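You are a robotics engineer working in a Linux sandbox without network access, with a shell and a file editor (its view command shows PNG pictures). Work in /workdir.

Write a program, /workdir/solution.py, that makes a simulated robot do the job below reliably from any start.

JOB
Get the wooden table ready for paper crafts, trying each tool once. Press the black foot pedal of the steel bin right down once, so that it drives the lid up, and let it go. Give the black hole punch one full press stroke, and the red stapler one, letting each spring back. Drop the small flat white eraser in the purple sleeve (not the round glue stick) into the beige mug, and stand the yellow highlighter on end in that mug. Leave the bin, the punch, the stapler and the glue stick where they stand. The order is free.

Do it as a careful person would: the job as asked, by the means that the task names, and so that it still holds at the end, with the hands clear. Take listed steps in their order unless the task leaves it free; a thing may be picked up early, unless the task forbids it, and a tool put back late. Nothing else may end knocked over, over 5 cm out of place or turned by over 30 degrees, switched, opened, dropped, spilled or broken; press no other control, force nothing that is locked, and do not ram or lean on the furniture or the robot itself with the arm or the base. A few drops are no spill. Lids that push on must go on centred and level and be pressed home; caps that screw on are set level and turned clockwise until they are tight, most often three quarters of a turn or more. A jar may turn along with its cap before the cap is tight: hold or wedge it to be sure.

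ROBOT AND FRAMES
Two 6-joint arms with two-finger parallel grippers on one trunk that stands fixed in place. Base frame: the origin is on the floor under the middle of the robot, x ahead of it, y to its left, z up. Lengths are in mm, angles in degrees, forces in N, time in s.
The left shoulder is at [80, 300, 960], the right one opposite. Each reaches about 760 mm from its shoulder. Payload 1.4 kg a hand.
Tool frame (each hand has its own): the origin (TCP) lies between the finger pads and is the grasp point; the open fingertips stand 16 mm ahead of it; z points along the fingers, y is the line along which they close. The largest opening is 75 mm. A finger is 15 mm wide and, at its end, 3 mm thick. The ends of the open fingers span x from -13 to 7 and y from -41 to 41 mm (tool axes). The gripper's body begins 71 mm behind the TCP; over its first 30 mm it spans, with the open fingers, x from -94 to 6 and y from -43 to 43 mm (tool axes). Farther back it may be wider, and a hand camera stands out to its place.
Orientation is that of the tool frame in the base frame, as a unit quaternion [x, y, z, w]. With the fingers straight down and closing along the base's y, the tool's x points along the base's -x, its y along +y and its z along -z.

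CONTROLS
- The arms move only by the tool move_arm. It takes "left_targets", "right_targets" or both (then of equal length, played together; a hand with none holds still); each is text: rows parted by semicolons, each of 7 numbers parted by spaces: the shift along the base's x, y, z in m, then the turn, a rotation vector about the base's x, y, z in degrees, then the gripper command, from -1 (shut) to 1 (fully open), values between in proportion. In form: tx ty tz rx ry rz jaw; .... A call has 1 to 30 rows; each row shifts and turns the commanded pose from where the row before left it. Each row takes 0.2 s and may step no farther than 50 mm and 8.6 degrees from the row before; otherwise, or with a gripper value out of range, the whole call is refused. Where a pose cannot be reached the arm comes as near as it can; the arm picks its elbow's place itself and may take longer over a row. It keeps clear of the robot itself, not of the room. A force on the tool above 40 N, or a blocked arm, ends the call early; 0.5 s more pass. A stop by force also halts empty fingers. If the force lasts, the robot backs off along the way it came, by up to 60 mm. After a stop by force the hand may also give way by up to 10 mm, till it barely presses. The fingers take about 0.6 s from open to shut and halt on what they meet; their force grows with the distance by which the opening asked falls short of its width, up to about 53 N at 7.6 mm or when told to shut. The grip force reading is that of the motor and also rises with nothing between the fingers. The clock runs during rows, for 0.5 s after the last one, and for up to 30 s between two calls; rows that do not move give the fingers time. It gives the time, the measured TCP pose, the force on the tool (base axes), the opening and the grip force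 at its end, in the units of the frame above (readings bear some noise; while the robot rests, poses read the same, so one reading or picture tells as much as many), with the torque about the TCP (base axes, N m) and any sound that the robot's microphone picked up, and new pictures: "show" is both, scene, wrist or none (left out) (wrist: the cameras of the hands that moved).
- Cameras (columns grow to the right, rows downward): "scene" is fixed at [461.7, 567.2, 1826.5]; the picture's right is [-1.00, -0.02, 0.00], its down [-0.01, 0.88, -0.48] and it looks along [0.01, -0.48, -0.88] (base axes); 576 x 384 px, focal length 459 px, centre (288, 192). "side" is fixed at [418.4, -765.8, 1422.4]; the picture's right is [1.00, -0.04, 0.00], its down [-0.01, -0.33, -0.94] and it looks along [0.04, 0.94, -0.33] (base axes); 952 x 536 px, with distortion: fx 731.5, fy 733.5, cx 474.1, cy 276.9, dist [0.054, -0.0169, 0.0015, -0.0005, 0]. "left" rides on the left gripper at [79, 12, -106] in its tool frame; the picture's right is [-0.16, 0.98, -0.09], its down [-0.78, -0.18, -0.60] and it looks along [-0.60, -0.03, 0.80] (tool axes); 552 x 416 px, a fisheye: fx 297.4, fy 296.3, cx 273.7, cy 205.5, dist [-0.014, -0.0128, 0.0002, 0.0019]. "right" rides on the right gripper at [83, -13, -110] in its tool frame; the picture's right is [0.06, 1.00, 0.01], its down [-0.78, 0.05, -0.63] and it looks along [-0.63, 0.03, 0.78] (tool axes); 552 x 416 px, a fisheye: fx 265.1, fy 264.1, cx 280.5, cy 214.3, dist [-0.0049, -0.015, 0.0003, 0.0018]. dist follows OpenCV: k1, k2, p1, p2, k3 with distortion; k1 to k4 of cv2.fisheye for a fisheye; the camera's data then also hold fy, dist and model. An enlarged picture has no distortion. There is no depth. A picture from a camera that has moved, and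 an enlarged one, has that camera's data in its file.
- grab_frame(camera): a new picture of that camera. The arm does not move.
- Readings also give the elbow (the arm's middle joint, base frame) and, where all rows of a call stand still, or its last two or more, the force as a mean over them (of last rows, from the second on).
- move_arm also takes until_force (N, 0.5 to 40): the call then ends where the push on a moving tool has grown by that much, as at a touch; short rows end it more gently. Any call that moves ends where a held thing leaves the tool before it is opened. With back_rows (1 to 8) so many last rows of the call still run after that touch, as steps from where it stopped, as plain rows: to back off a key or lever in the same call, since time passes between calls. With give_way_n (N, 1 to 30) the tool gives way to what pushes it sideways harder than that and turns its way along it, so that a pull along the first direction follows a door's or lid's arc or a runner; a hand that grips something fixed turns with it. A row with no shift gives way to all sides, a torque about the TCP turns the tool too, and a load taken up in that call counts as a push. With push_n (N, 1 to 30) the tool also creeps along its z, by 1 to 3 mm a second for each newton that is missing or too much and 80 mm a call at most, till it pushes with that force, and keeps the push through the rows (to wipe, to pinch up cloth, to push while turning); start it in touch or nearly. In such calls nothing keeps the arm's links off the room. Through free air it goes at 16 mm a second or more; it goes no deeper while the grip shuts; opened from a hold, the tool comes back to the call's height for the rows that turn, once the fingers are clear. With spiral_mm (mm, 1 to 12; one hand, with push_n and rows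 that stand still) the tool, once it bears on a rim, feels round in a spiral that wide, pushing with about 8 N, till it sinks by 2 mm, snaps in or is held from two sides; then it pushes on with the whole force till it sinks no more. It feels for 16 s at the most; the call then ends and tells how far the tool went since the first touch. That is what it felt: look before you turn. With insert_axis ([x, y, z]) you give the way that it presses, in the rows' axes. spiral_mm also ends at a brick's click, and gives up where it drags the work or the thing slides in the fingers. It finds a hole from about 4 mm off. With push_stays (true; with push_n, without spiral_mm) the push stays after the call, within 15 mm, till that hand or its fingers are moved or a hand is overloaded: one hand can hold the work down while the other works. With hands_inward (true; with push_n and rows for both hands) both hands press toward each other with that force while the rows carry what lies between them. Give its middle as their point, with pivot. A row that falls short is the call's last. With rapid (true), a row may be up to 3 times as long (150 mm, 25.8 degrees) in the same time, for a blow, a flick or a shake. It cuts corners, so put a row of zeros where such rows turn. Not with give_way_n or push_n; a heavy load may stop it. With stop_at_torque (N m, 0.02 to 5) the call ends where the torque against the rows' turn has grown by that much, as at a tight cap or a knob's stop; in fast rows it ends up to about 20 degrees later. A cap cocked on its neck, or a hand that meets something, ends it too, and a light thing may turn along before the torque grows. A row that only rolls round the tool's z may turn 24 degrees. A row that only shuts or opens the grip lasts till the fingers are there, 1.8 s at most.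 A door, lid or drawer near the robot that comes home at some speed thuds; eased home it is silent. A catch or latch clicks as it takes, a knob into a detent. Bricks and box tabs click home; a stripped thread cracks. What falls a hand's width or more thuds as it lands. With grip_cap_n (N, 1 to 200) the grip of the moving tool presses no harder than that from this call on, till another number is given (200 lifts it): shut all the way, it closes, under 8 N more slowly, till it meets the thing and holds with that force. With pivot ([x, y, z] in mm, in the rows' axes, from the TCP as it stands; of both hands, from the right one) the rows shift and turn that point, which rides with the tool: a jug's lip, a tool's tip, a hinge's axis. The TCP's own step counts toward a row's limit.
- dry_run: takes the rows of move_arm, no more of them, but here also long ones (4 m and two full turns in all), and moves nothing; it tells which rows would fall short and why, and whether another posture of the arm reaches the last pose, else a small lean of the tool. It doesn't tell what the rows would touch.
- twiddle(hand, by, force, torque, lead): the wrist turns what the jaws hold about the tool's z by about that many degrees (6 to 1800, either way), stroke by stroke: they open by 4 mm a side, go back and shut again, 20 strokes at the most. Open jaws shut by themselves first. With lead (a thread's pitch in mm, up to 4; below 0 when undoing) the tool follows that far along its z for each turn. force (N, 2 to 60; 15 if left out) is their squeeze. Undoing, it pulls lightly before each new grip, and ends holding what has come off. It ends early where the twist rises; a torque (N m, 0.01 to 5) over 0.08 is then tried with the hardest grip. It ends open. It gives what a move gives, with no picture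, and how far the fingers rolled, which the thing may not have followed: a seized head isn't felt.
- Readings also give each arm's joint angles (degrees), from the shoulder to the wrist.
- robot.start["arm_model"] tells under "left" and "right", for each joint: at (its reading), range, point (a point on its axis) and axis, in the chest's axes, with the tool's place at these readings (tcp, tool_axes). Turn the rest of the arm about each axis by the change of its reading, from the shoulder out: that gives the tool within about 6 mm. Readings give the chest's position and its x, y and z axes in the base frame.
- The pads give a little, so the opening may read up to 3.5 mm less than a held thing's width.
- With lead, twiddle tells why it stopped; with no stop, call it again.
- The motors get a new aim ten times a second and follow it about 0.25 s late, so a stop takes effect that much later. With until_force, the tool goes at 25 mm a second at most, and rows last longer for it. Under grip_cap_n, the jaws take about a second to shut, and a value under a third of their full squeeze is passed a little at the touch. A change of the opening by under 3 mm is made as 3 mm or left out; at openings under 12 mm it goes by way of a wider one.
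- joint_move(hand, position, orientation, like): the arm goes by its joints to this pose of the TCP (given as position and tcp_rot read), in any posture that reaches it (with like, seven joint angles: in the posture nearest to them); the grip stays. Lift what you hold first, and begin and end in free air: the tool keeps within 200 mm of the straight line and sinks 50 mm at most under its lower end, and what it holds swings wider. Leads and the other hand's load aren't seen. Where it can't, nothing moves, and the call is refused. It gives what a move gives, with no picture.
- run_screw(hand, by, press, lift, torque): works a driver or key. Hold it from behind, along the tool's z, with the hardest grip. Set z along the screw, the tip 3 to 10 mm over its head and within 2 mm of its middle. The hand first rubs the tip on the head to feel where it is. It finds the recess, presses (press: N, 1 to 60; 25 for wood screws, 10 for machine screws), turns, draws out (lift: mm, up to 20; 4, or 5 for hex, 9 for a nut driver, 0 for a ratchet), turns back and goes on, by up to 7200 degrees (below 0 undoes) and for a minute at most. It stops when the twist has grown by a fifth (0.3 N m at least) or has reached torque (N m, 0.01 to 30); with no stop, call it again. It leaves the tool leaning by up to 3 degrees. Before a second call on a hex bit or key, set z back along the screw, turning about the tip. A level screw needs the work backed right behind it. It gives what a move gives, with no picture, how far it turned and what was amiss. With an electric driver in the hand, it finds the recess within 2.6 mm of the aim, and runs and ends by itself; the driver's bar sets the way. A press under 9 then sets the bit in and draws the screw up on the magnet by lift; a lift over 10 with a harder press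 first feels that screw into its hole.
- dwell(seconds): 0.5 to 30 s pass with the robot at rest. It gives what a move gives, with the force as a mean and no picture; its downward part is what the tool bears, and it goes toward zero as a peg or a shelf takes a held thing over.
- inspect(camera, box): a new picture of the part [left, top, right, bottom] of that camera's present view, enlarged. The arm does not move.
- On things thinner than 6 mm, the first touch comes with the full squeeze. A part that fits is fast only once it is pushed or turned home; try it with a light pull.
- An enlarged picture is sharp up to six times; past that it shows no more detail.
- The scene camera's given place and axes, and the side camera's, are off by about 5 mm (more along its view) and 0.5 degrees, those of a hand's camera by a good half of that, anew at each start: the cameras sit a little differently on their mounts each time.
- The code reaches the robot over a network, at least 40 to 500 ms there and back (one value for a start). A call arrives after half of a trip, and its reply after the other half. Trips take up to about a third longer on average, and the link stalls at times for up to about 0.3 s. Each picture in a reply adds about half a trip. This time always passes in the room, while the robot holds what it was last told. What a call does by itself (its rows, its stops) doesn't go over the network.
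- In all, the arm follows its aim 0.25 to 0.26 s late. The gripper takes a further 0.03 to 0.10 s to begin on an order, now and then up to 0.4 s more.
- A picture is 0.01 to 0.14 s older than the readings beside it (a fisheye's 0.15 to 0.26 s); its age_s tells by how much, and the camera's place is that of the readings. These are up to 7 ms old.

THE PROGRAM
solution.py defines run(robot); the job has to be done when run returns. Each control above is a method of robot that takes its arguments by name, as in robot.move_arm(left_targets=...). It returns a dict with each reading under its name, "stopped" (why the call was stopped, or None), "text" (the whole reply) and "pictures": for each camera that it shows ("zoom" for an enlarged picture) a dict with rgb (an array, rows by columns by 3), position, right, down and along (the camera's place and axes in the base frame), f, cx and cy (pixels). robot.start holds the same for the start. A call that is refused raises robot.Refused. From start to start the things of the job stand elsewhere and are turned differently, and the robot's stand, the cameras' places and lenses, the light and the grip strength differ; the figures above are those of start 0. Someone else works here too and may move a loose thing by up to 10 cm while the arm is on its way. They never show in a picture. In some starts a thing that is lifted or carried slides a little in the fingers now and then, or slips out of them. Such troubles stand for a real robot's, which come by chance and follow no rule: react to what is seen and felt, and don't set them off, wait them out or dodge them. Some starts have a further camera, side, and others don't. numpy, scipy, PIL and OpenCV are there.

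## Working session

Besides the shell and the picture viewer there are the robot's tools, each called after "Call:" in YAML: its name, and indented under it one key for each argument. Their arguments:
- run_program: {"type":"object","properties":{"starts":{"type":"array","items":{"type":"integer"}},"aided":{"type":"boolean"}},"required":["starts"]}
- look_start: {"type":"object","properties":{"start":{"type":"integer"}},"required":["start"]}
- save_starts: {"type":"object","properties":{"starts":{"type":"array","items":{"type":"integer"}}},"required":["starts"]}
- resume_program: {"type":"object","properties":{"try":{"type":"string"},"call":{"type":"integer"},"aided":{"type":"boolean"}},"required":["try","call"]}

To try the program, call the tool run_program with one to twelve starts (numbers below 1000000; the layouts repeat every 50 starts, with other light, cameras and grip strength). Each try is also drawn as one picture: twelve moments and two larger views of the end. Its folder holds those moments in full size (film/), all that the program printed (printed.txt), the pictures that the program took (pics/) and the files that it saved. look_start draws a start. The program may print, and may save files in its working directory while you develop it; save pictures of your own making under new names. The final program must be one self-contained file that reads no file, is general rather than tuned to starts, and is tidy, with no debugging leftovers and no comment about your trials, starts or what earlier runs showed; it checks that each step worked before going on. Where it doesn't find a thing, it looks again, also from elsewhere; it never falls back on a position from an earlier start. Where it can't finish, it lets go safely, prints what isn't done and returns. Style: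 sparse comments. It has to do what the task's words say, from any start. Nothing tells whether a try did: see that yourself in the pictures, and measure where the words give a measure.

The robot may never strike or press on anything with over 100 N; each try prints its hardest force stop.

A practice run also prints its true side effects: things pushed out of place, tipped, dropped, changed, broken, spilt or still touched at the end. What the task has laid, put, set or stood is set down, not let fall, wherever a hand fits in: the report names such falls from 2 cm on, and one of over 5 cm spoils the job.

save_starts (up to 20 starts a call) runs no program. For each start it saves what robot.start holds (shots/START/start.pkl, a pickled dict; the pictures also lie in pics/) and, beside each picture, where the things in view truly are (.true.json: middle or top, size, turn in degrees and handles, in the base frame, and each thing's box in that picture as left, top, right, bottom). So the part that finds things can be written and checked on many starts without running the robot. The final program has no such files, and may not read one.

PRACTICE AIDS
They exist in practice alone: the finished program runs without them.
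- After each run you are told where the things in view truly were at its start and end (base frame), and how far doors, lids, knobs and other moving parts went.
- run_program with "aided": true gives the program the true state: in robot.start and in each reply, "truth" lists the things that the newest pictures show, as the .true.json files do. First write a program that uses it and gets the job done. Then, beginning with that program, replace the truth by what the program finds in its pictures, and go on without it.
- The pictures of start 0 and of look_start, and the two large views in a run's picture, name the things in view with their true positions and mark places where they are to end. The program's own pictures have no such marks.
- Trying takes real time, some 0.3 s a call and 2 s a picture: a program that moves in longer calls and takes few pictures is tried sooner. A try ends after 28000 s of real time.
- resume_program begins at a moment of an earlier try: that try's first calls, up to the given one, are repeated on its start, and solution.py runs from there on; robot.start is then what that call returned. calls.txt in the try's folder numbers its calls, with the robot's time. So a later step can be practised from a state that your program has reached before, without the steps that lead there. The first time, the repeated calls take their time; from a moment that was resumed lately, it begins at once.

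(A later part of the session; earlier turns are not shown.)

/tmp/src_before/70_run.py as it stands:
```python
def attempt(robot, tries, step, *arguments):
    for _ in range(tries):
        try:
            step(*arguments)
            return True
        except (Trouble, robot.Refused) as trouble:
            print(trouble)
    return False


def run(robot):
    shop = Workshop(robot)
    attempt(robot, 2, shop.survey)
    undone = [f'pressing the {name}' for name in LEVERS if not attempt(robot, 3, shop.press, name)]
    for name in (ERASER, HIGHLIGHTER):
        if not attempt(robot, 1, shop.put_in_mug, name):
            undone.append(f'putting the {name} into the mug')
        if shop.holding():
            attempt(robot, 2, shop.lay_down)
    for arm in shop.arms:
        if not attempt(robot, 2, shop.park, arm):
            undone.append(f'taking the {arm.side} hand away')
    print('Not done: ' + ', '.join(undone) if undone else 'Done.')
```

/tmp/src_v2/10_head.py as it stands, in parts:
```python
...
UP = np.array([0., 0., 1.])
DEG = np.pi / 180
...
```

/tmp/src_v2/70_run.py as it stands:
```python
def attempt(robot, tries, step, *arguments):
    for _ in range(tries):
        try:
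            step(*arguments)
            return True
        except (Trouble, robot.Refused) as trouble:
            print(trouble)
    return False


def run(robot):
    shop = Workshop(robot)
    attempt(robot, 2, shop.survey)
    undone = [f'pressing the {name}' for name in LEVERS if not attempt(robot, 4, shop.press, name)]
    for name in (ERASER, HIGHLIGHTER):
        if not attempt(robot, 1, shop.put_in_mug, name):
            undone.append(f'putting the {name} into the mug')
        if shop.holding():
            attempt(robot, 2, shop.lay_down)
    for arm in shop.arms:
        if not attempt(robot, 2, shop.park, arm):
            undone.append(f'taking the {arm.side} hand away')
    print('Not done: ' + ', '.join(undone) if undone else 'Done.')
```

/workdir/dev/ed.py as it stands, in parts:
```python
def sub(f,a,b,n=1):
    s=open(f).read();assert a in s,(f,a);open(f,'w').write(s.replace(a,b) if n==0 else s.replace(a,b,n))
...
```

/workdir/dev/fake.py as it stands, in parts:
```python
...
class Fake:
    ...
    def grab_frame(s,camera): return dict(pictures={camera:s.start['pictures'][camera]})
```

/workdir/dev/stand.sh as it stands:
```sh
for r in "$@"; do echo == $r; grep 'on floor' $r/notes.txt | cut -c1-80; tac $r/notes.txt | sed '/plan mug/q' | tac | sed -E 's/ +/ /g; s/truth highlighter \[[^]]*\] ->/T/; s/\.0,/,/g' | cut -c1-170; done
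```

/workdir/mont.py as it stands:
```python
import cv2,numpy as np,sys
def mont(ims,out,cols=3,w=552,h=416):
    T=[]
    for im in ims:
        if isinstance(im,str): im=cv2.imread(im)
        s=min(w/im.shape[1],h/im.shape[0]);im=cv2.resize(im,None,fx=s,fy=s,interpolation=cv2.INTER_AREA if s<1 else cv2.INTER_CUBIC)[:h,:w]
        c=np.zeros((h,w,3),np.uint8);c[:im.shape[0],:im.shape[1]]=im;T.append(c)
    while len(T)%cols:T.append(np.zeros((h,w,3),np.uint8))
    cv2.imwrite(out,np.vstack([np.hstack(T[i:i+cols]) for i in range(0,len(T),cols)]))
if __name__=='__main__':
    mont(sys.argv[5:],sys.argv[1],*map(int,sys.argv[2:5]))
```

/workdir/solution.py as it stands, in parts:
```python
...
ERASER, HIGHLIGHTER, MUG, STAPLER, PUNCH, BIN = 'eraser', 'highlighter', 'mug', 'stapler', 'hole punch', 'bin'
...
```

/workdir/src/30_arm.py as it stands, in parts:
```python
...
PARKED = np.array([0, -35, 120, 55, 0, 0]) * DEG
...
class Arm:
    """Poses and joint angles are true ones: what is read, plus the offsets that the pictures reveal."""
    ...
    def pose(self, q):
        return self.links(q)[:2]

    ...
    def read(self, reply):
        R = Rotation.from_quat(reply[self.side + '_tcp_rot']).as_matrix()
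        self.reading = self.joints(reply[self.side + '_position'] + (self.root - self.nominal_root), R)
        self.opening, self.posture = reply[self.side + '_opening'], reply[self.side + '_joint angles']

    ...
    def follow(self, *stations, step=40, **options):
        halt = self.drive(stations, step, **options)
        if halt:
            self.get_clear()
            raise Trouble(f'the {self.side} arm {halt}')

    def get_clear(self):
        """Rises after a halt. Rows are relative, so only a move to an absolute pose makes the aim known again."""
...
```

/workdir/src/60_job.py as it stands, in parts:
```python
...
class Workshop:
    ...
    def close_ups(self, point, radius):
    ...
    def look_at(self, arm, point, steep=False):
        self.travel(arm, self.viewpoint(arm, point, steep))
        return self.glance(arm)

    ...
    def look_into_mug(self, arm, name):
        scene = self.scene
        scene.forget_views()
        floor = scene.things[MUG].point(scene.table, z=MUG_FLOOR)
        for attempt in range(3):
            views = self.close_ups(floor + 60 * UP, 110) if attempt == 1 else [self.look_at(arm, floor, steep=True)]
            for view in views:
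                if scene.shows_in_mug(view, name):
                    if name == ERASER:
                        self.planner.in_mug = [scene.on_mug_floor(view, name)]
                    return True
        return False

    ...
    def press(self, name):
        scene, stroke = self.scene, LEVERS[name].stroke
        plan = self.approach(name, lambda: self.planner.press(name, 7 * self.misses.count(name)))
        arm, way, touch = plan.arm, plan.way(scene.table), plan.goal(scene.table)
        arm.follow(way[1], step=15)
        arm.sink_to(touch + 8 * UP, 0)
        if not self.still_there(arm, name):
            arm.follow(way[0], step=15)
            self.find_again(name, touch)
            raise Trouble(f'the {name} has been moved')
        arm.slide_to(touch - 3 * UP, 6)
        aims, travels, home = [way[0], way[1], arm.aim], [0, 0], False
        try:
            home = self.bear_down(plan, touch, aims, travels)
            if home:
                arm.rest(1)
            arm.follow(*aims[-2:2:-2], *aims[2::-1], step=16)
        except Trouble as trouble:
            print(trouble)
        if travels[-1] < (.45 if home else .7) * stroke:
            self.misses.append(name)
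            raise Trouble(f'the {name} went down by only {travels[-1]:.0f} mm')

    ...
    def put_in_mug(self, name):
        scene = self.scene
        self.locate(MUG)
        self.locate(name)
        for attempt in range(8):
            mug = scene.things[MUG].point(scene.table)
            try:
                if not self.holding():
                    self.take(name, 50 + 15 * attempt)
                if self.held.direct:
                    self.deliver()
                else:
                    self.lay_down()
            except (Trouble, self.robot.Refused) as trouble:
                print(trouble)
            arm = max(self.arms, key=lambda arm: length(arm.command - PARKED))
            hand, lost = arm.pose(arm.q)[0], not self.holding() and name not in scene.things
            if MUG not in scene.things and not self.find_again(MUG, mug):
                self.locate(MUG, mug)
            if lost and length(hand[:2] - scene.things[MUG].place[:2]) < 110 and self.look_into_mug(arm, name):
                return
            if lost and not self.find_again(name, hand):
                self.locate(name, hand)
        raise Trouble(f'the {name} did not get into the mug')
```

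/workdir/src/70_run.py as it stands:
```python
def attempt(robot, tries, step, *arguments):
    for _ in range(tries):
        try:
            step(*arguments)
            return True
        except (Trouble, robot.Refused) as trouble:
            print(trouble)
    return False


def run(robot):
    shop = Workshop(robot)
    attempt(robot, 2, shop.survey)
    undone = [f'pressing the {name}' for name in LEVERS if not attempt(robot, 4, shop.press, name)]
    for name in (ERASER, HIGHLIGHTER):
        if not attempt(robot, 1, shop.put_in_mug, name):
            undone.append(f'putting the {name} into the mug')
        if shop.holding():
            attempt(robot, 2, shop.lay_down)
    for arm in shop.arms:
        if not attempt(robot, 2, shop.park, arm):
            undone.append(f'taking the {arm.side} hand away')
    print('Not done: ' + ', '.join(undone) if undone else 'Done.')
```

Call:
run_program:
  starts: [372,410,402,417,365,387,379,422]
  aided: true

```text
start 372: the program ran to its end; ended at 308 s after 188 calls; force stops 0; side effects: none; picture: runs/039_start372/film.png
truly, at the start (base frame, mm): trash can pedal middle [551.0, -278.0, 933.0], turned to -0.0 degrees (shut 0.0, open 6.0); hole punch lever middle [737.0, -51.0, 950.0], turned to -0.0 degrees (shut 0.0, open 16.0); stapler arm middle [588.0, -80.0, 938.0], turned to -0.0 degrees (shut 0.0, open 9.0); eraser middle [548.0, 45.0, 900.0], turned 129.0 degrees; cart mug top [618.0, 180.0, 899.0], turned -4.0 degrees; highlighter middle [718.0, 308.0, 903.0], turned -16.0 degrees; mug middle [636.0, 178.0, 944.0], turned -4.0 degrees; stapler middle [589.0, -79.0, 911.0], turned -147.0 degrees; trash can middle [692.0, -330.0, 1066.0], turned -110.0 degrees; hole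 punch middle [746.0, -47.0, 912.0], turned -71.0 degrees
truly, at the end (base frame, mm): trash can pedal middle [551.0, -278.0, 933.0], turned to -0.0 degrees (shut 0.0, open 6.0); hole punch lever middle [737.0, -50.0, 950.0], turned to -0.0 degrees (shut 0.0, open 16.0); stapler arm middle [588.0, -80.0, 938.0], turned to -0.0 degrees (shut 0.0, open 9.0); eraser middle [612.0, 172.0, 905.0], turned 168.0 degrees; cart mug top [618.0, 180.0, 899.0], turned -4.0 degrees; highlighter middle [635.0, 196.0, 960.0], turned 45.0 degrees; mug middle [636.0, 178.0, 944.0], turned -4.0 degrees; stapler middle [589.0, -79.0, 911.0], turned -147.0 degrees; trash can middle [692.0, -330.0, 1066.0], turned -110.0 degrees
truly, parts that move: trash can pedal turns from 0 (shut) to 6 (open) degrees: -0 at the start, -0 to 6.5 on the way, -0 at the end; hole punch lever turns from 0 (shut) to 16 (open) degrees: -0 at the start, -0 to 16 on the way, -0 at the end; stapler arm turns from 0 (shut) to 9 (open) degrees: -0 at the start, -0 to 9 on the way, -0 at the end; trash can lid turns from 0 (shut) to 94 (open) degrees: -0 at the start, -0 to 19.4 on the way, -0 at the end
the left arm stopped in row 5 (left hand): the held thing left the tool; the commanded pose is now the measured one
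Done.

start 410: the program ran to its end; ended at 220 s after 145 calls; force stops 0; side effects: none; picture: runs/039_start410/film.png
truly, at the start (base frame, mm): trash can pedal middle [485.0, -244.0, 933.0], turned to -0.0 degrees (shut 0.0, open 6.0); hole punch lever middle [670.0, 75.0, 949.0], turned to -0.0 degrees (shut 0.0, open 16.0); stapler arm middle [523.0, 13.0, 935.0], turned to -0.0 degrees (shut 0.0, open 9.0); eraser middle [480.0, 143.0, 900.0], turned 32.0 degrees; cart mug top [588.0, 216.0, 899.0], turned -18.0 degrees; highlighter middle [524.0, 468.0, 903.0], turned -7.0 degrees; mug middle [605.0, 211.0, 944.0], turned -18.0 degrees; trash can middle [635.0, -242.0, 1067.0], turned -89.0 degrees; stapler middle [523.0, 14.0, 910.0], turned -67.0 degrees; hole punch middle [676.0, 83.0, 912.0], turned -37.0 degrees
truly, at the end (base frame, mm): trash can pedal middle [485.0, -244.0, 933.0], turned to -0.0 degrees (shut 0.0, open 6.0); hole punch lever middle [670.0, 75.0, 949.0], turned to -0.0 degrees (shut 0.0, open 16.0); stapler arm middle [523.0, 13.0, 935.0], turned to -0.0 degrees (shut 0.0, open 9.0); eraser middle [592.0, 209.0, 905.0], turned 23.0 degrees; cart mug top [588.0, 216.0, 899.0], turned -18.0 degrees; highlighter middle [575.0, 236.0, 960.0], turned -139.0 degrees; mug middle [606.0, 211.0, 944.0], turned -18.0 degrees; trash can middle [635.0, -242.0, 1067.0], turned -89.0 degrees; stapler middle [523.0, 14.0, 910.0], turned -67.0 degrees; trash can lid middle [634.0, -242.0, 1257.0], turned to -0.0 degrees (shut 0.0, open 94.0)
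truly, parts that move: trash can pedal turns from 0 (shut) to 6 (open) degrees: -0 at the start, -0 to 6.5 on the way, -0 at the end; hole punch lever turns from 0 (shut) to 16 (open) degrees: -0 at the start, -0 to 16 on the way, -0 at the end; stapler arm turns from 0 (shut) to 9 (open) degrees: -0 at the start, -0 to 9 on the way, -0 at the end; trash can lid turns from 0 (shut) to 94 (open) degrees: -0 at the start, -0 to 25.2 on the way, -0 at the end
Done.

start 402: the program ran to its end; ended at 206 s after 145 calls; force stops 0; side effects: none; picture: runs/039_start402/film.png
truly, at the start (base frame, mm): trash can pedal middle [552.0, -68.0, 933.0], turned to -0.0 degrees (shut 0.0, open 6.0); hole punch lever middle [646.0, 112.0, 951.0], turned to -0.0 degrees (shut 0.0, open 16.0); stapler arm middle [498.0, 34.0, 935.0], turned to -0.0 degrees (shut 0.0, open 9.0); eraser middle [437.0, 174.0, 899.0], turned 145.0 degrees; cart mug top [532.0, 236.0, 899.0], turned 24.0 degrees; highlighter middle [501.0, 410.0, 902.0], turned 166.0 degrees; mug middle [549.0, 243.0, 944.0], turned 24.0 degrees; stapler middle [497.0, 35.0, 910.0], turned -75.0 degrees; trash can middle [665.0, -166.0, 1066.0], turned -131.0 degrees; hole punch middle [654.0, 105.0, 913.0], turned -129.0 degrees
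truly, at the end (base frame, mm): trash can pedal middle [552.0, -68.0, 933.0], turned to -0.0 degrees (shut 0.0, open 6.0); hole punch lever middle [646.0, 112.0, 951.0], turned to -0.0 degrees (shut 0.0, open 16.0); stapler arm middle [498.0, 34.0, 935.0], turned to -0.0 degrees (shut 0.0, open 9.0); eraser middle [537.0, 225.0, 904.0], turned -145.0 degrees; cart mug top [532.0, 235.0, 899.0], turned 24.0 degrees; highlighter middle [519.0, 248.0, 960.0], turned -78.0 degrees; mug middle [549.0, 243.0, 944.0], turned 24.0 degrees; stapler middle [497.0, 35.0, 910.0], turned -75.0 degrees; trash can middle [665.0, -166.0, 1066.0], turned -131.0 degrees; hole punch middle [654.0, 105.0, 913.0], turned -129.0 degrees
truly, parts that move: trash can pedal turns from 0 (shut) to 6 (open) degrees: -0 at the start, -0 to 6.5 on the way, -0 at the end; hole punch lever turns from 0 (shut) to 16 (open) degrees: -0 at the start, -0 to 16 on the way, -0 at the end; stapler arm turns from 0 (shut) to 9 (open) degrees: -0 at the start, -0 to 9 on the way, -0 at the end; trash can lid turns from 0 (shut) to 94 (open) degrees: -0 at the start, -0 to 26.6 on the way, -0 at the end
Done.

start 417: the program ran to its end; ended at 294 s after 171 calls; force stops 0; side effects: none; picture: runs/039_start417/film.png
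truly, at the start (base frame, mm): trash can pedal middle [519.0, -279.0, 930.0], turned to -0.0 degrees (shut 0.0, open 6.0); hole punch lever middle [661.0, -9.0, 945.0], turned to -0.0 degrees (shut 0.0, open 16.0); stapler arm middle [487.0, -63.0, 934.0], turned to -0.0 degrees (shut 0.0, open 9.0); eraser middle [458.0, 77.0, 897.0], turned -118.0 degrees; cart mug top [514.0, 189.0, 896.0], turned -44.0 degrees; highlighter middle [507.0, 388.0, 900.0], turned -171.0 degrees; mug middle [527.0, 176.0, 941.0], turned -44.0 degrees; stapler middle [488.0, -62.0, 908.0], turned -141.0 degrees; trash can middle [654.0, -214.0, 1064.0], turned -64.0 degrees
truly, at the end (base frame, mm): trash can pedal middle [519.0, -279.0, 930.0], turned to -0.0 degrees (shut 0.0, open 6.0); hole punch lever middle [661.0, -9.0, 945.0], turned to -0.0 degrees (shut 0.0, open 16.0); stapler arm middle [487.0, -63.0, 934.0], turned to -0.0 degrees (shut 0.0, open 9.0); eraser middle [516.0, 174.0, 902.0], turned 11.0 degrees; cart mug top [514.0, 189.0, 896.0], turned -44.0 degrees; highlighter middle [508.0, 207.0, 957.0], turned -56.0 degrees; mug middle [528.0, 176.0, 941.0], turned -44.0 degrees; stapler middle [488.0, -62.0, 908.0], turned -141.0 degrees; trash can middle [654.0, -214.0, 1064.0], turned -64.0 degrees; trash can lid middle [653.0, -215.0, 1254.0], turned to -0.0 degrees (shut 0.0, open 94.0)
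truly, parts that move: trash can pedal turns from 0 (shut) to 6 (open) degrees: -0 at the start, -0 to 6.5 on the way, -0 at the end; hole punch lever turns from 0 (shut) to 16 (open) degrees: -0 at the start, -0 to 16 on the way, -0 at the end; stapler arm turns from 0 (shut) to 9 (open) degrees: -0 at the start, -0 to 9 on the way, -0 at the end; trash can lid turns from 0 (shut) to 94 (open) degrees: -0 at the start, -0 to 20.8 on the way, -0 at the end
Done.

start 365: the program ran to its end; ended at 261 s after 161 calls; force stops 0; side effects: none; picture: runs/039_start365/film.png
truly, at the start (base frame, mm): trash can pedal middle [483.0, -360.0, 949.0], turned to -0.0 degrees (shut 0.0, open 6.0); hole punch lever middle [605.0, -33.0, 966.0], turned to -0.0 degrees (shut 0.0, open 16.0); stapler arm middle [443.0, -78.0, 948.0], turned to -0.0 degrees (shut 0.0, open 9.0); eraser middle [496.0, 52.0, 916.0], turned -108.0 degrees; cart mug top [568.0, 118.0, 915.0], turned 38.0 degrees; highlighter middle [535.0, 249.0, 918.0], turned 73.0 degrees; mug middle [582.0, 129.0, 960.0], turned 38.0 degrees; trash can middle [605.0, -274.0, 1082.0], turned -55.0 degrees; stapler middle [443.0, -77.0, 925.0], turned -87.0 degrees; glue stick middle [711.0, 150.0, 959.0], turned 109.0 degrees
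truly, at the end (base frame, mm): trash can pedal middle [483.0, -360.0, 949.0], turned to -0.0 degrees (shut 0.0, open 6.0); hole punch lever middle [605.0, -33.0, 966.0], turned to -0.0 degrees (shut 0.0, open 16.0); stapler arm middle [443.0, -78.0, 948.0], turned to -0.0 degrees (shut 0.0, open 9.0); eraser middle [569.0, 110.0, 921.0], turned 42.0 degrees; cart mug top [568.0, 118.0, 915.0], turned 38.0 degrees; highlighter middle [553.0, 132.0, 976.0], turned 102.0 degrees; stapler middle [443.0, -77.0, 925.0], turned -87.0 degrees; trash can middle [605.0, -274.0, 1082.0], turned -55.0 degrees; mug middle [582.0, 129.0, 960.0], turned 38.0 degrees; trash can lid middle [604.0, -274.0, 1273.0], turned to -0.0 degrees (shut 0.0, open 94.0); hole punch middle [613.0, -38.0, 928.0], turned -123.0 degrees
truly, parts that move: trash can pedal turns from 0 (shut) to 6 (open) degrees: -0 at the start, -0 to 6.5 on the way, -0 at the end; hole punch lever turns from 0 (shut) to 16 (open) degrees: -0 at the start, -0 to 16 on the way, -0 at the end; stapler arm turns from 0 (shut) to 9 (open) degrees: -0 at the start, -0 to 9 on the way, -0 at the end; trash can lid turns from 0 (shut) to 94 (open) degrees: -0 at the start, -0 to 14.3 on the way, -0 at the end
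the left arm stopped in row 5 (left hand): the held thing left the tool; the commanded pose is now the measured one
Done.

start 387: the program ran to its end; ended at 285 s after 170 calls; force stops 0; side effects: none; picture: runs/039_start387/film.png
truly, at the start (base frame, mm): trash can pedal middle [560.0, -113.0, 946.0], turned to -0.0 degrees (shut 0.0, open 6.0); hole punch lever middle [696.0, 77.0, 961.0], turned to -0.0 degrees (shut 0.0, open 16.0); stapler arm middle [549.0, 4.0, 951.0], turned to -0.0 degrees (shut 0.0, open 9.0); eraser middle [494.0, 151.0, 913.0], turned 74.0 degrees; highlighter middle [561.0, 421.0, 916.0], turned -150.0 degrees; mug middle [587.0, 256.0, 957.0], turned -66.0 degrees; trash can middle [675.0, -209.0, 1080.0], turned -130.0 degrees; stapler middle [550.0, 5.0, 924.0], turned -142.0 degrees
truly, at the end (base frame, mm): trash can pedal middle [560.0, -113.0, 946.0], turned to -0.0 degrees (shut 0.0, open 6.0); hole punch lever middle [696.0, 77.0, 961.0], turned to -0.0 degrees (shut 0.0, open 16.0); stapler arm middle [549.0, 4.0, 951.0], turned to -0.0 degrees (shut 0.0, open 9.0); eraser middle [581.0, 279.0, 918.0], turned 162.0 degrees; cart mug top [580.0, 273.0, 912.0], turned -66.0 degrees; highlighter middle [572.0, 257.0, 973.0], turned -26.0 degrees; mug middle [587.0, 256.0, 957.0], turned -66.0 degrees; trash can middle [675.0, -209.0, 1080.0], turned -130.0 degrees; stapler middle [550.0, 5.0, 924.0], turned -142.0 degrees
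truly, parts that move: trash can pedal turns from 0 (shut) to 6 (open) degrees: -0 at the start, -0 to 6.5 on the way, -0 at the end; hole punch lever turns from 0 (shut) to 16 (open) degrees: -0 at the start, -0 to 16 on the way, -0 at the end; stapler arm turns from 0 (shut) to 9 (open) degrees: -0 at the start, -0 to 9 on the way, -0 at the end; trash can lid turns from 0 (shut) to 94 (open) degrees: -0 at the start, -0 to 27.2 on the way, -0 at the end
Done.

start 379: the program ran to its end; ended at 313 s after 167 calls; force stops 0; side effects: none; picture: runs/039_start379/film.png
truly, at the start (base frame, mm): trash can pedal middle [600.0, -344.0, 948.0], turned to -0.0 degrees (shut 0.0, open 6.0); hole punch lever middle [709.0, -78.0, 963.0], turned to -0.0 degrees (shut 0.0, open 16.0); stapler arm middle [560.0, -151.0, 948.0], turned to -0.0 degrees (shut 0.0, open 9.0); eraser middle [516.0, -8.0, 914.0], turned -63.0 degrees; cart mug top [576.0, 154.0, 914.0], turned 148.0 degrees; highlighter middle [673.0, 259.0, 917.0], turned -152.0 degrees; mug middle [561.0, 164.0, 959.0], turned 148.0 degrees; stapler middle [561.0, -150.0, 924.0], turned -105.0 degrees
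truly, at the end (base frame, mm): trash can pedal middle [600.0, -344.0, 948.0], turned to -0.0 degrees (shut 0.0, open 6.0); hole punch lever middle [709.0, -78.0, 963.0], turned to -0.0 degrees (shut 0.0, open 16.0); stapler arm middle [560.0, -151.0, 948.0], turned to -0.0 degrees (shut 0.0, open 9.0); eraser middle [580.0, 141.0, 919.0], turned 2.0 degrees; cart mug top [576.0, 154.0, 914.0], turned 148.0 degrees; highlighter middle [587.0, 171.0, 975.0], turned 23.0 degrees; stapler middle [561.0, -150.0, 924.0], turned -105.0 degrees; mug middle [561.0, 164.0, 959.0], turned 148.0 degrees
truly, parts that move: trash can pedal turns from 0 (shut) to 6 (open) degrees: -0 at the start, -0 to 6.5 on the way, -0 at the end; hole punch lever turns from 0 (shut) to 16 (open) degrees: -0 at the start, -0 to 16 on the way, -0 at the end; stapler arm turns from 0 (shut) to 9 (open) degrees: -0 at the start, -0 to 9 on the way, -0 at the end; trash can lid turns from 0 (shut) to 94 (open) degrees: -0 at the start, -0 to 27.7 on the way, -0 at the end
Done.

start 422: the program ran to its end; ended at 247 s after 166 calls; force stops 0; side effects: none; picture: runs/039_start422/film.png
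truly, at the start (base frame, mm): trash can pedal middle [551.0, -278.0, 933.0], turned to -0.0 degrees (shut 0.0, open 6.0); hole punch lever middle [737.0, -51.0, 950.0], turned to -0.0 degrees (shut 0.0, open 16.0); stapler arm middle [588.0, -80.0, 938.0], turned to -0.0 degrees (shut 0.0, open 9.0); eraser middle [548.0, 45.0, 900.0], turned 129.0 degrees; cart mug top [618.0, 180.0, 899.0], turned -4.0 degrees; highlighter middle [718.0, 308.0, 903.0], turned -16.0 degrees; mug middle [636.0, 178.0, 944.0], turned -4.0 degrees; stapler middle [589.0, -79.0, 911.0], turned -147.0 degrees; trash can middle [692.0, -330.0, 1066.0], turned -110.0 degrees; hole punch middle [746.0, -47.0, 912.0], turned -71.0 degrees
truly, at the end (base frame, mm): trash can pedal middle [551.0, -278.0, 933.0], turned to -0.0 degrees (shut 0.0, open 6.0); hole punch lever middle [737.0, -50.0, 950.0], turned to -0.0 degrees (shut 0.0, open 16.0); stapler arm middle [588.0, -80.0, 938.0], turned to -0.0 degrees (shut 0.0, open 9.0); eraser middle [612.0, 171.0, 905.0], turned 152.0 degrees; cart mug top [618.0, 180.0, 899.0], turned -4.0 degrees; highlighter middle [630.0, 191.0, 960.0], turned 24.0 degrees; mug middle [636.0, 178.0, 944.0], turned -4.0 degrees; stapler middle [589.0, -79.0, 911.0], turned -147.0 degrees; trash can middle [692.0, -330.0, 1066.0], turned -110.0 degrees
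truly, parts that move: trash can pedal turns from 0 (shut) to 6 (open) degrees: -0 at the start, -0 to 6.5 on the way, -0 at the end; hole punch lever turns from 0 (shut) to 16 (open) degrees: -0 at the start, -0 to 16 on the way, -0 at the end; stapler arm turns from 0 (shut) to 9 (open) degrees: -0 at the start, -0 to 9 on the way, -0 at the end; trash can lid turns from 0 (shut) to 94 (open) degrees: -0 at the start, -0 to 22.7 on the way, -0 at the end
Done.
```

```bash
cd /workdir && python3 dev/sum.py runs/039_* | sed -E 's/ bin:.* sta:[^)]*\)//' ; cat runs/039_*/notes.txt | grep ODD | sed -E 's/^\[[^]]*\] //; s/[-0-9.]+/#/g' | cut -c1-150 | sort | uniq -c; grep -h STAND runs/039_*/notes.txt | sed -E 's/ +/ /g' | cut -c1-110
```

```text
039_start365 era:l59t18 mug:l32t41  [ 0.4 -7.2 40. ] true [ 1.6 -7.6 42. ]  hig:l62t25 {[127|26] TROUBLE the left arm stopped in row 5 (left hand): the held thing } hig:l59t22 mug:l24t67 upright | Done. [160
039_start372 era:l47t30 mug:l39t48  [ -4.6 -8.5 170. ] true [ -5.5 -7.3 168. ]  hig:l128t41 {[125|28] TROUBLE the left arm stopped in row 5 (left hand): the held thing } hig:l138t40 {[144|34] LAY} hig:l45t31 mug:l22t60 upright | Done. [187
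039_start379 era:l41t30 mug:l33t35  [ 3. -12.9 0. ] true [ 3.3 -13.2 2. ]  hig:l128t42 {[126|26] LAY} hig:l34t22 mug:l17t73 upright | Done. [166
039_start387 era:l45t10 mug:l31t44  [ -0.4 8.2 160. ] true [ 1.5 6.1 162. ]  hig:l105t20 {[118|28] LAY} hig:l31t20 mug:l22t70 mug:l25t60 mug:l23t65 upright | Done. [169
039_start402 era:l36t22 mug:l22t25  [ 5.3 -10.1 220. ] true [ 4.9 -10.5 215. ]  hig:l69t30 mug:l13t57 mug:l12t54 upright | Done. [144
039_start410 era:l40t21 mug:l30t35  [ 3. -6.4 20. ] true [ 4.6 -7.7 23. ]  hig:l81t30 mug:l27t59 mug:l26t56 {[142|39] shows highlighter False} {[144|41] shows highlighter False} upright | Done. [144
039_start417 era:l36t14 mug:l22t31  [ -0. -12.7 10. ] true [ 1.3 -14.9 11. ]  hig:l84t10 {[122|26] LAY} hig:l29t30 mug:l16t58 mug:l16t55 upright | Done. [170
039_start422 era:l47t30 mug:l39t48  [ -5.5 -10.2 150. ] true [ -5.5 -8.3 152. ]  hig:l114t41 {[124|27] LAY} hig:l37t31 mug:l10t62 upright | Done. [165
     28 ODD # times; it has an f, cx and cy of its own
      8 ODD heard: click
     24 ODD heard: thud
      2 ODD stopped in row # (left hand): the held thing left the tool; the commanded pose is now the measured one
[151|37] STAND lean [ 2. -2.] at top [ 2. -2.] foot [-16. 16. 5.4] closing [ 0.7 0.7 -0. ] mug [564.6 118. ] h
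[178|44] STAND lean [-0. -5.5] at top [-0. -5.5] foot [16. 16. 5.8] closing [0. 1. 0.1] mug [618.4 180.3] hold
[157|36] STAND lean [-2. -2.] at top [-2. -2.] foot [ 8. 16. 5.4] closing [-0.5 0.9 0. ] mug [575.8 155.7] hol
[159|47] STAND lean [2. 2.] at top [2. 2.] foot [ -8. -16. 5.4] closing [ 0.5 0.9 -0. ] mug [579.4 272.9] hold
[132|35] STAND lean [ 2. -2.] at top [ 2. -2.] foot [-12. 12. 5.4] closing [ 0.7 0.7 -0. ] mug [532.1 236. ] h
[131|35] STAND lean [-0. -2.] at top [-0. -2.] foot [-8. 20. 5.3] closing [0.7 0.7 0. ] mug [588.6 216.3] hold
[159|40] STAND lean [-0. -2.] at top [-0. -2.] foot [-4. 16. 5.3] closing [0.9 0.5 0. ] mug [514.7 190.2] hold
[156|37] STAND lean [-2. -2.] at top [-2. -2.] foot [12. 12. 5.4] closing [-0.3 1. 0. ] mug [617.6 179.7] hold
```

```bash
cd /workdir && sh dev/stand.sh runs/039_start410 | tail -14; grep -h 'in hand' runs/039_*/notes.txt | sed -E 's/ +/ /g' | cut -c1-120; python3 mont.py /tmp/m1.png 4 480 360 $(ls runs/039_start410/pics/*.png | tail -4); grep -B1 thud runs/039_start410/notes.txt | sed -E 's/ +/ /g' | cut -c1-140
```

```text
[131|35] STAND lean [-0. -2.] at top [-0. -2.] foot [-8. 20. 5.3] closing [0.7 0.7 0. ] mug [588.6 216.3] holds 33 33
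[132|35] T [578, 233, 965.0] 136.0 90 [904, 1027.0]
[132|35] at [ 1. -0.3 8.8] rot 1 lag 1 aimz 6 open 14.8 [7.8, 0.6, 2.6] 
[133|35] T [579, 232, 961.0] 131.0 90 [899, 1022.0]
[133|35] at [ 2.1 -0. 3.5] rot 1 lag 1 aimz 3 open 14.8 [6.4, 0.3, 2.6] 
[134|35] at [ 0.1 -0.9 3.5] rot 1 lag 1 aimz 3 open 14.8 [4.8, 0.4, 2.6] 
[138|38] T [573, 237, 961.0] -27.0 89 [899, 1022.0]
[138|38] at [-0.4 -0.8 2.3] rot 0 lag 0 aimz 4 open 32.9 [4.7, -0.9, 1.7] 
[139|38] T [576, 236, 960.0] -172.0 91 [899, 1022.0]
[142|39] shows highlighter False
[143|39] ODD 4.47 times; it has an f, cx and cy of its own
[144|40] ODD 3.66 times; it has an f, cx and cy of its own
[144|41] shows highlighter False
[144|41] shows highlighter True
[151|37] in hand highlighter [43.2 0. 26.5] 20 -> [43.2 0. 26.5] 20 true [47.7 -0.9 26.6]
[178|44] in hand highlighter [39.8 0. 34.3] 30 -> [38.9 0. 35.3] 32 true [40.6 1.4 36.9]
[157|36] in hand highlighter [43.2 0. 26.5] 20 -> [42.5 0. 27.6] 21 true [44.8 -0.5 26. ]
[147|39] in hand highlighter [43.2 0. 24.5] 20 -> [38.9 0. 31. ] 29 true [44.5 -1. 30.8]
[153|43] in hand highlighter [38.9 0. 31. ] 29 -> [41.2 0. 27.8] 25 true [45.3 1. 30.1]
[159|47] in hand highlighter [41.2 0. 27.8] 25 -> [40.4 0. 28.9] 26 true [45.1 -1.4 31.2]
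[126|31] in hand highlighter [39.8 0. 33.2] 30 -> [38. 0. 35.2] 33 true [47.2 1.1 38.7]
[132|35] in hand highlighter [38. 0. 35.2] 33 -> [38. 0. 35.2] 33 true [46.9 1.6 37.4]
[125|31] in hand highlighter [39.8 0. 32.1] 30 -> [38.1 0. 34.1] 33 true [40.6 -0.7 33.8]
[131|35] in hand highlighter [38.1 0. 34.1] 33 -> [39. 0. 33.1] 31 true [41. -0.4 34.4]
[153|36] in hand highlighter [39.8 0. 32.1] 30 -> [38.1 0. 34.1] 33 true [41.3 0. 33.6]
[159|40] in hand highlighter [38.1 0. 34.1] 33 -> [39. 0. 33.1] 31 true [41.6 -0.2 34.2]
[156|37] in hand highlighter [39.8 0. 34.3] 30 -> [39.8 0. 34.3] 30 true [40.6 1.4 35.7]
[43|10] at [ 6.3 -1. -33.6] rot 1 lag 25 aimz -98 open 0.0 [1.7, -1.1, 28.9] 6.5 25.2 F=[] 
[44|10] ODD heard: thud
--
[61|14] at [ 5.8 -6. -16.2] rot 2 lag 16 aimz -78 open 0.0 [-6.3, 4.4, 7.5] 11.6 F=[11.] 
[62|14] ODD heard: thud
--
[80|17] at [ 5.3 -1.6 -17.3] rot 1 lag 16 aimz -63 open 0.0 [-4.2, 0.8, 11.7] 7.2 F=[16.] 
[81|17] ODD heard: thud
```

View /tmp/m1.png

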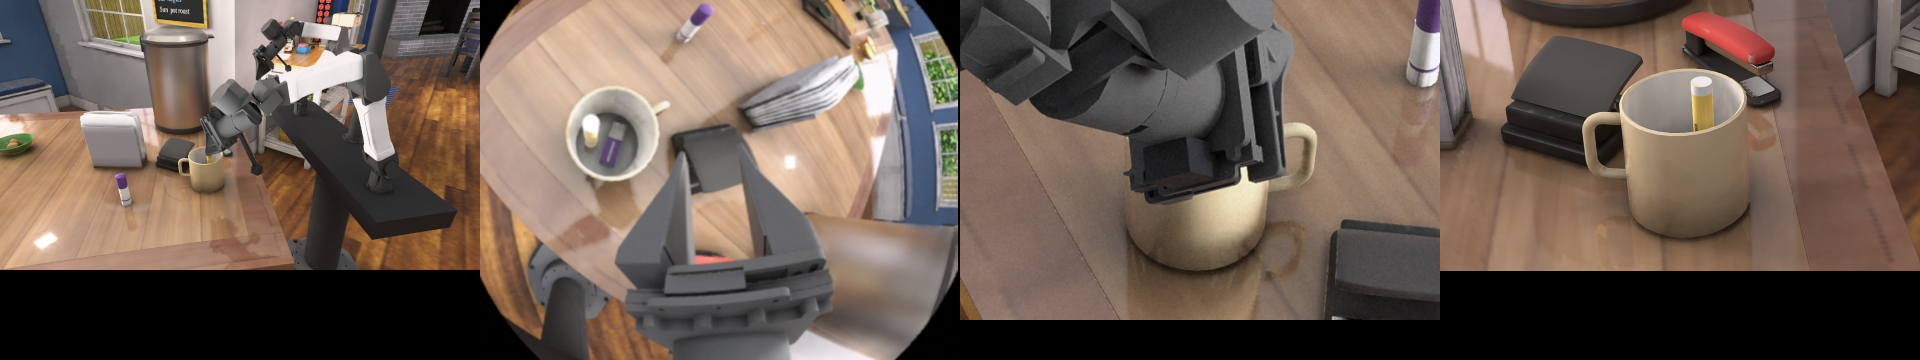

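```bash
cd /workdir && python3 - <<'E'
exec(open('/workdir/dev/ed.py').read())
sub('src/60_job.py',"""            views = self.close_ups(floor + 60 * UP, 110) if attempt == 1 else [self.look_at(arm, floor, steep=True)]
            for view in views:
""","""            steep = name == ERASER or attempt == 0
            for view in self.close_ups(floor + 60 * UP, 110) if attempt == 1 else [self.look_at(arm, floor, steep)]:
""")
E
cat src/10_head.py src/30_arm.py > solution.py && cat >> solution.py <<'E'
def run(robot):
    np.set_printoptions(precision=1, suppress=True, linewidth=190)
    print([l for l in robot.start['text'].split('\n') if not l.startswith(('left_', 'right', 'chest'))])
    robot.start['pictures'] = {'left': robot.grab_frame(camera='left')['pictures']['left']}
    arm = Arm(robot, 'left'); arm.jaws = 0
    def show(tag):
        print(tag, 'q', arm.reading / DEG, arm.pose(arm.reading)[0], 'lag', (arm.command - arm.reading) / DEG)
    show('start')
    if robot.start['stopped']:
        arm.get_clear(); show('clear')
    for goal in (np.array([12, 55, 16, 97, -12, -104]) * DEG, PARKED, PARKED):
        try: arm.follow(goal)
        except Trouble as t: print(t)
        show('moved')
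E
```

```text
(no output)
```

Call:
resume_program:
  try: "036_start372"
  call: 192

```text
start 372: the program ran to its end; ended at 312 s after 6 calls; force stops 0; side effects: highlighter is still touched; picture: runs/040_start372/film.png
truly, at the start (base frame, mm): trash can pedal middle [551.0, -278.0, 933.0], turned to -0.0 degrees (shut 0.0, open 6.0); hole punch lever middle [737.0, -51.0, 950.0], turned to -0.0 degrees (shut 0.0, open 16.0); stapler arm middle [588.0, -80.0, 938.0], turned to -0.0 degrees (shut 0.0, open 9.0); eraser middle [548.0, 45.0, 900.0], turned 129.0 degrees; cart mug top [618.0, 180.0, 899.0], turned -4.0 degrees; highlighter middle [718.0, 308.0, 903.0], turned -16.0 degrees; mug middle [636.0, 178.0, 944.0], turned -4.0 degrees; stapler middle [589.0, -79.0, 911.0], turned -147.0 degrees; trash can middle [692.0, -330.0, 1066.0], turned -110.0 degrees; hole punch middle [746.0, -47.0, 912.0], turned -71.0 degrees
truly, at the end (base frame, mm): trash can pedal middle [551.0, -278.0, 933.0], turned to -0.0 degrees (shut 0.0, open 6.0); hole punch lever middle [737.0, -50.0, 950.0], turned to -0.0 degrees (shut 0.0, open 16.0); stapler arm middle [588.0, -80.0, 938.0], turned to -0.0 degrees (shut 0.0, open 9.0); eraser middle [614.0, 178.0, 905.0], turned 167.0 degrees; cart mug top [618.0, 180.0, 899.0], turned -4.0 degrees; highlighter middle [270.0, 297.0, 999.0], turned -175.0 degrees; mug middle [636.0, 178.0, 944.0], turned -4.0 degrees; stapler middle [589.0, -79.0, 911.0], turned -147.0 degrees; trash can middle [692.0, -330.0, 1066.0], turned -110.0 degrees
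truly, parts that move: trash can pedal turns from 0 (shut) to 6 (open) degrees: -0 at the start, -0 to 6.5 on the way, -0 at the end; hole punch lever turns from 0 (shut) to 16 (open) degrees: -0 at the start, -0 to 16 on the way, -0 at the end; stapler arm turns from 0 (shut) to 9 (open) degrees: -0 at the start, -0 to 9 on the way, -0 at the end; trash can lid turns from 0 (shut) to 94 (open) degrees: -0 at the start, -0 to 20 on the way, -0 at the end
['clock: 303.5', "left joints allow a turn about the tool's z of: [0.0, -10.0]"]
start q [  11.9   60.    20.2   81.1  -12.6 -105.1] [627.4 340.4 981.6] lag [0. 0. 0. 0. 0. 0.]
the left arm fell short of its aim
moved q [  11.8   54.2   21.7   87.6  -12.6 -105. ] [ 597.2  332.5 1017.7] lag [ 0.2 -1.1  1.1 -0.7 -0.   0.1]
moved q [  0.3 -34.7 119.3  55.6  -0.3  -0.1] [ 288.   300.2 1046.8] lag [-0.3 -0.3  0.7 -0.6  0.3  0.1]
moved q [  0.3 -34.7 119.3  55.6  -0.4  -0.1] [ 287.9  299.9 1046.8] lag [-0.3 -0.3  0.7 -0.6  0.4  0.1]
```

Call:
resume_program:
  try: "036_start372"
  call: 144

```text
start 372: the program ran to its end; ended at 246 s after 8 calls; force stops 0; side effects: none; picture: runs/041_start372/film.png
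truly, at the start (base frame, mm): trash can pedal middle [551.0, -278.0, 933.0], turned to -0.0 degrees (shut 0.0, open 6.0); hole punch lever middle [737.0, -51.0, 950.0], turned to -0.0 degrees (shut 0.0, open 16.0); stapler arm middle [588.0, -80.0, 938.0], turned to -0.0 degrees (shut 0.0, open 9.0); eraser middle [548.0, 45.0, 900.0], turned 129.0 degrees; cart mug top [618.0, 180.0, 899.0], turned -4.0 degrees; highlighter middle [718.0, 308.0, 903.0], turned -16.0 degrees; mug middle [636.0, 178.0, 944.0], turned -4.0 degrees; stapler middle [589.0, -79.0, 911.0], turned -147.0 degrees; trash can middle [692.0, -330.0, 1066.0], turned -110.0 degrees; hole punch middle [746.0, -47.0, 912.0], turned -71.0 degrees
truly, at the end (base frame, mm): trash can pedal middle [551.0, -278.0, 933.0], turned to -0.0 degrees (shut 0.0, open 6.0); hole punch lever middle [737.0, -50.0, 950.0], turned to -0.0 degrees (shut 0.0, open 16.0); stapler arm middle [588.0, -80.0, 938.0], turned to -0.0 degrees (shut 0.0, open 9.0); eraser middle [614.0, 178.0, 905.0], turned 167.0 degrees; cart mug top [618.0, 180.0, 899.0], turned -4.0 degrees; highlighter middle [790.0, 326.0, 902.0], turned -24.0 degrees; mug middle [636.0, 178.0, 944.0], turned -4.0 degrees; stapler middle [589.0, -79.0, 911.0], turned -147.0 degrees; trash can middle [692.0, -330.0, 1066.0], turned -110.0 degrees
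truly, parts that move: trash can pedal turns from 0 (shut) to 6 (open) degrees: -0 at the start, -0 to 6.5 on the way, -0 at the end; hole punch lever turns from 0 (shut) to 16 (open) degrees: -0 at the start, -0 to 16 on the way, -0 at the end; stapler arm turns from 0 (shut) to 9 (open) degrees: -0 at the start, -0 to 9 on the way, -0 at the end; trash can lid turns from 0 (shut) to 94 (open) degrees: -0 at the start, -0 to 20 on the way, -0 at the end
['clock: 231.4', "left joints allow a turn about the tool's z of: [80.0, -150.0]", 'stopped in row 7 (left hand): the held thing left the tool; the commanded pose is now the measured one']
start q [-1.  56.7 42.7 27.6 -4.5 37. ] [724.3 301.2 950.4] lag [0. 0. 0. 0. 0. 0.]
clear q [-1.1 60.7 22.7 42.6 -4.5 36.9] [ 721.9  300.5 1006.6] lag [0.1 0.5 0.  0.5 0.  0.1]
the left arm fell short of its aim
moved q [ 10.8  47.7  23.6  87.6 -11.  -94.5] [ 578.7  322.8 1061. ] lag [ 0.1  0.5 -0.8  0.4 -0.1  0.1]
moved q [  0.1 -34.9 119.9  55.1  -0.1  -0.4] [ 288.2  299.8 1045. ] lag [-0.1 -0.1  0.1 -0.1  0.1  0.4]
moved q [  0.1 -34.9 120.   55.   -0.3  -0.1] [ 288.1  299.7 1044.6] lag [-0.1 -0.1 -0.  -0.   0.3  0.1]
```

```bash
cd /workdir && python3 - <<'E'
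exec(open('/workdir/dev/ed.py').read())
sub('src/60_job.py',"        except Trouble as trouble:\n            print(trouble)\n        if travels","        except (Trouble, self.robot.Refused) as trouble:\n            print(trouble)\n        if travels")
f='src/70_run.py'
sub(f,"def attempt(robot, tries, step, *arguments):\n",'def attempt(tries, step, *arguments):\n    """Whatever goes wrong in one step, the others are still done and the hands are taken away."""\n')
sub(f,"except (Trouble, robot.Refused) as trouble","except Exception as trouble")
sub(f,"attempt(robot, ","attempt(",0)
E
./mk.sh final; awk 'length>120' solution.py; cp solution.py /tmp/final_v3.py; tail -26 solution.py
```

```text
1491 solution.py


def attempt(tries, step, *arguments):
    """Whatever goes wrong in one step, the others are still done and the hands are taken away."""
    for _ in range(tries):
        try:
            step(*arguments)
            return True
        except Exception as trouble:
            print(trouble)
    return False


def run(robot):
    shop = Workshop(robot)
    attempt(2, shop.survey)
    undone = [f'pressing the {name}' for name in LEVERS if not attempt(4, shop.press, name)]
    for name in (ERASER, HIGHLIGHTER):
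        if not attempt(1, shop.put_in_mug, name):
            undone.append(f'putting the {name} into the mug')
        if shop.holding():
            attempt(2, shop.lay_down)
    for arm in shop.arms:
        if not attempt(2, shop.park, arm):
            undone.append(f'taking the {arm.side} hand away')
    print('Not done: ' + ', '.join(undone) if undone else 'Done.')
```

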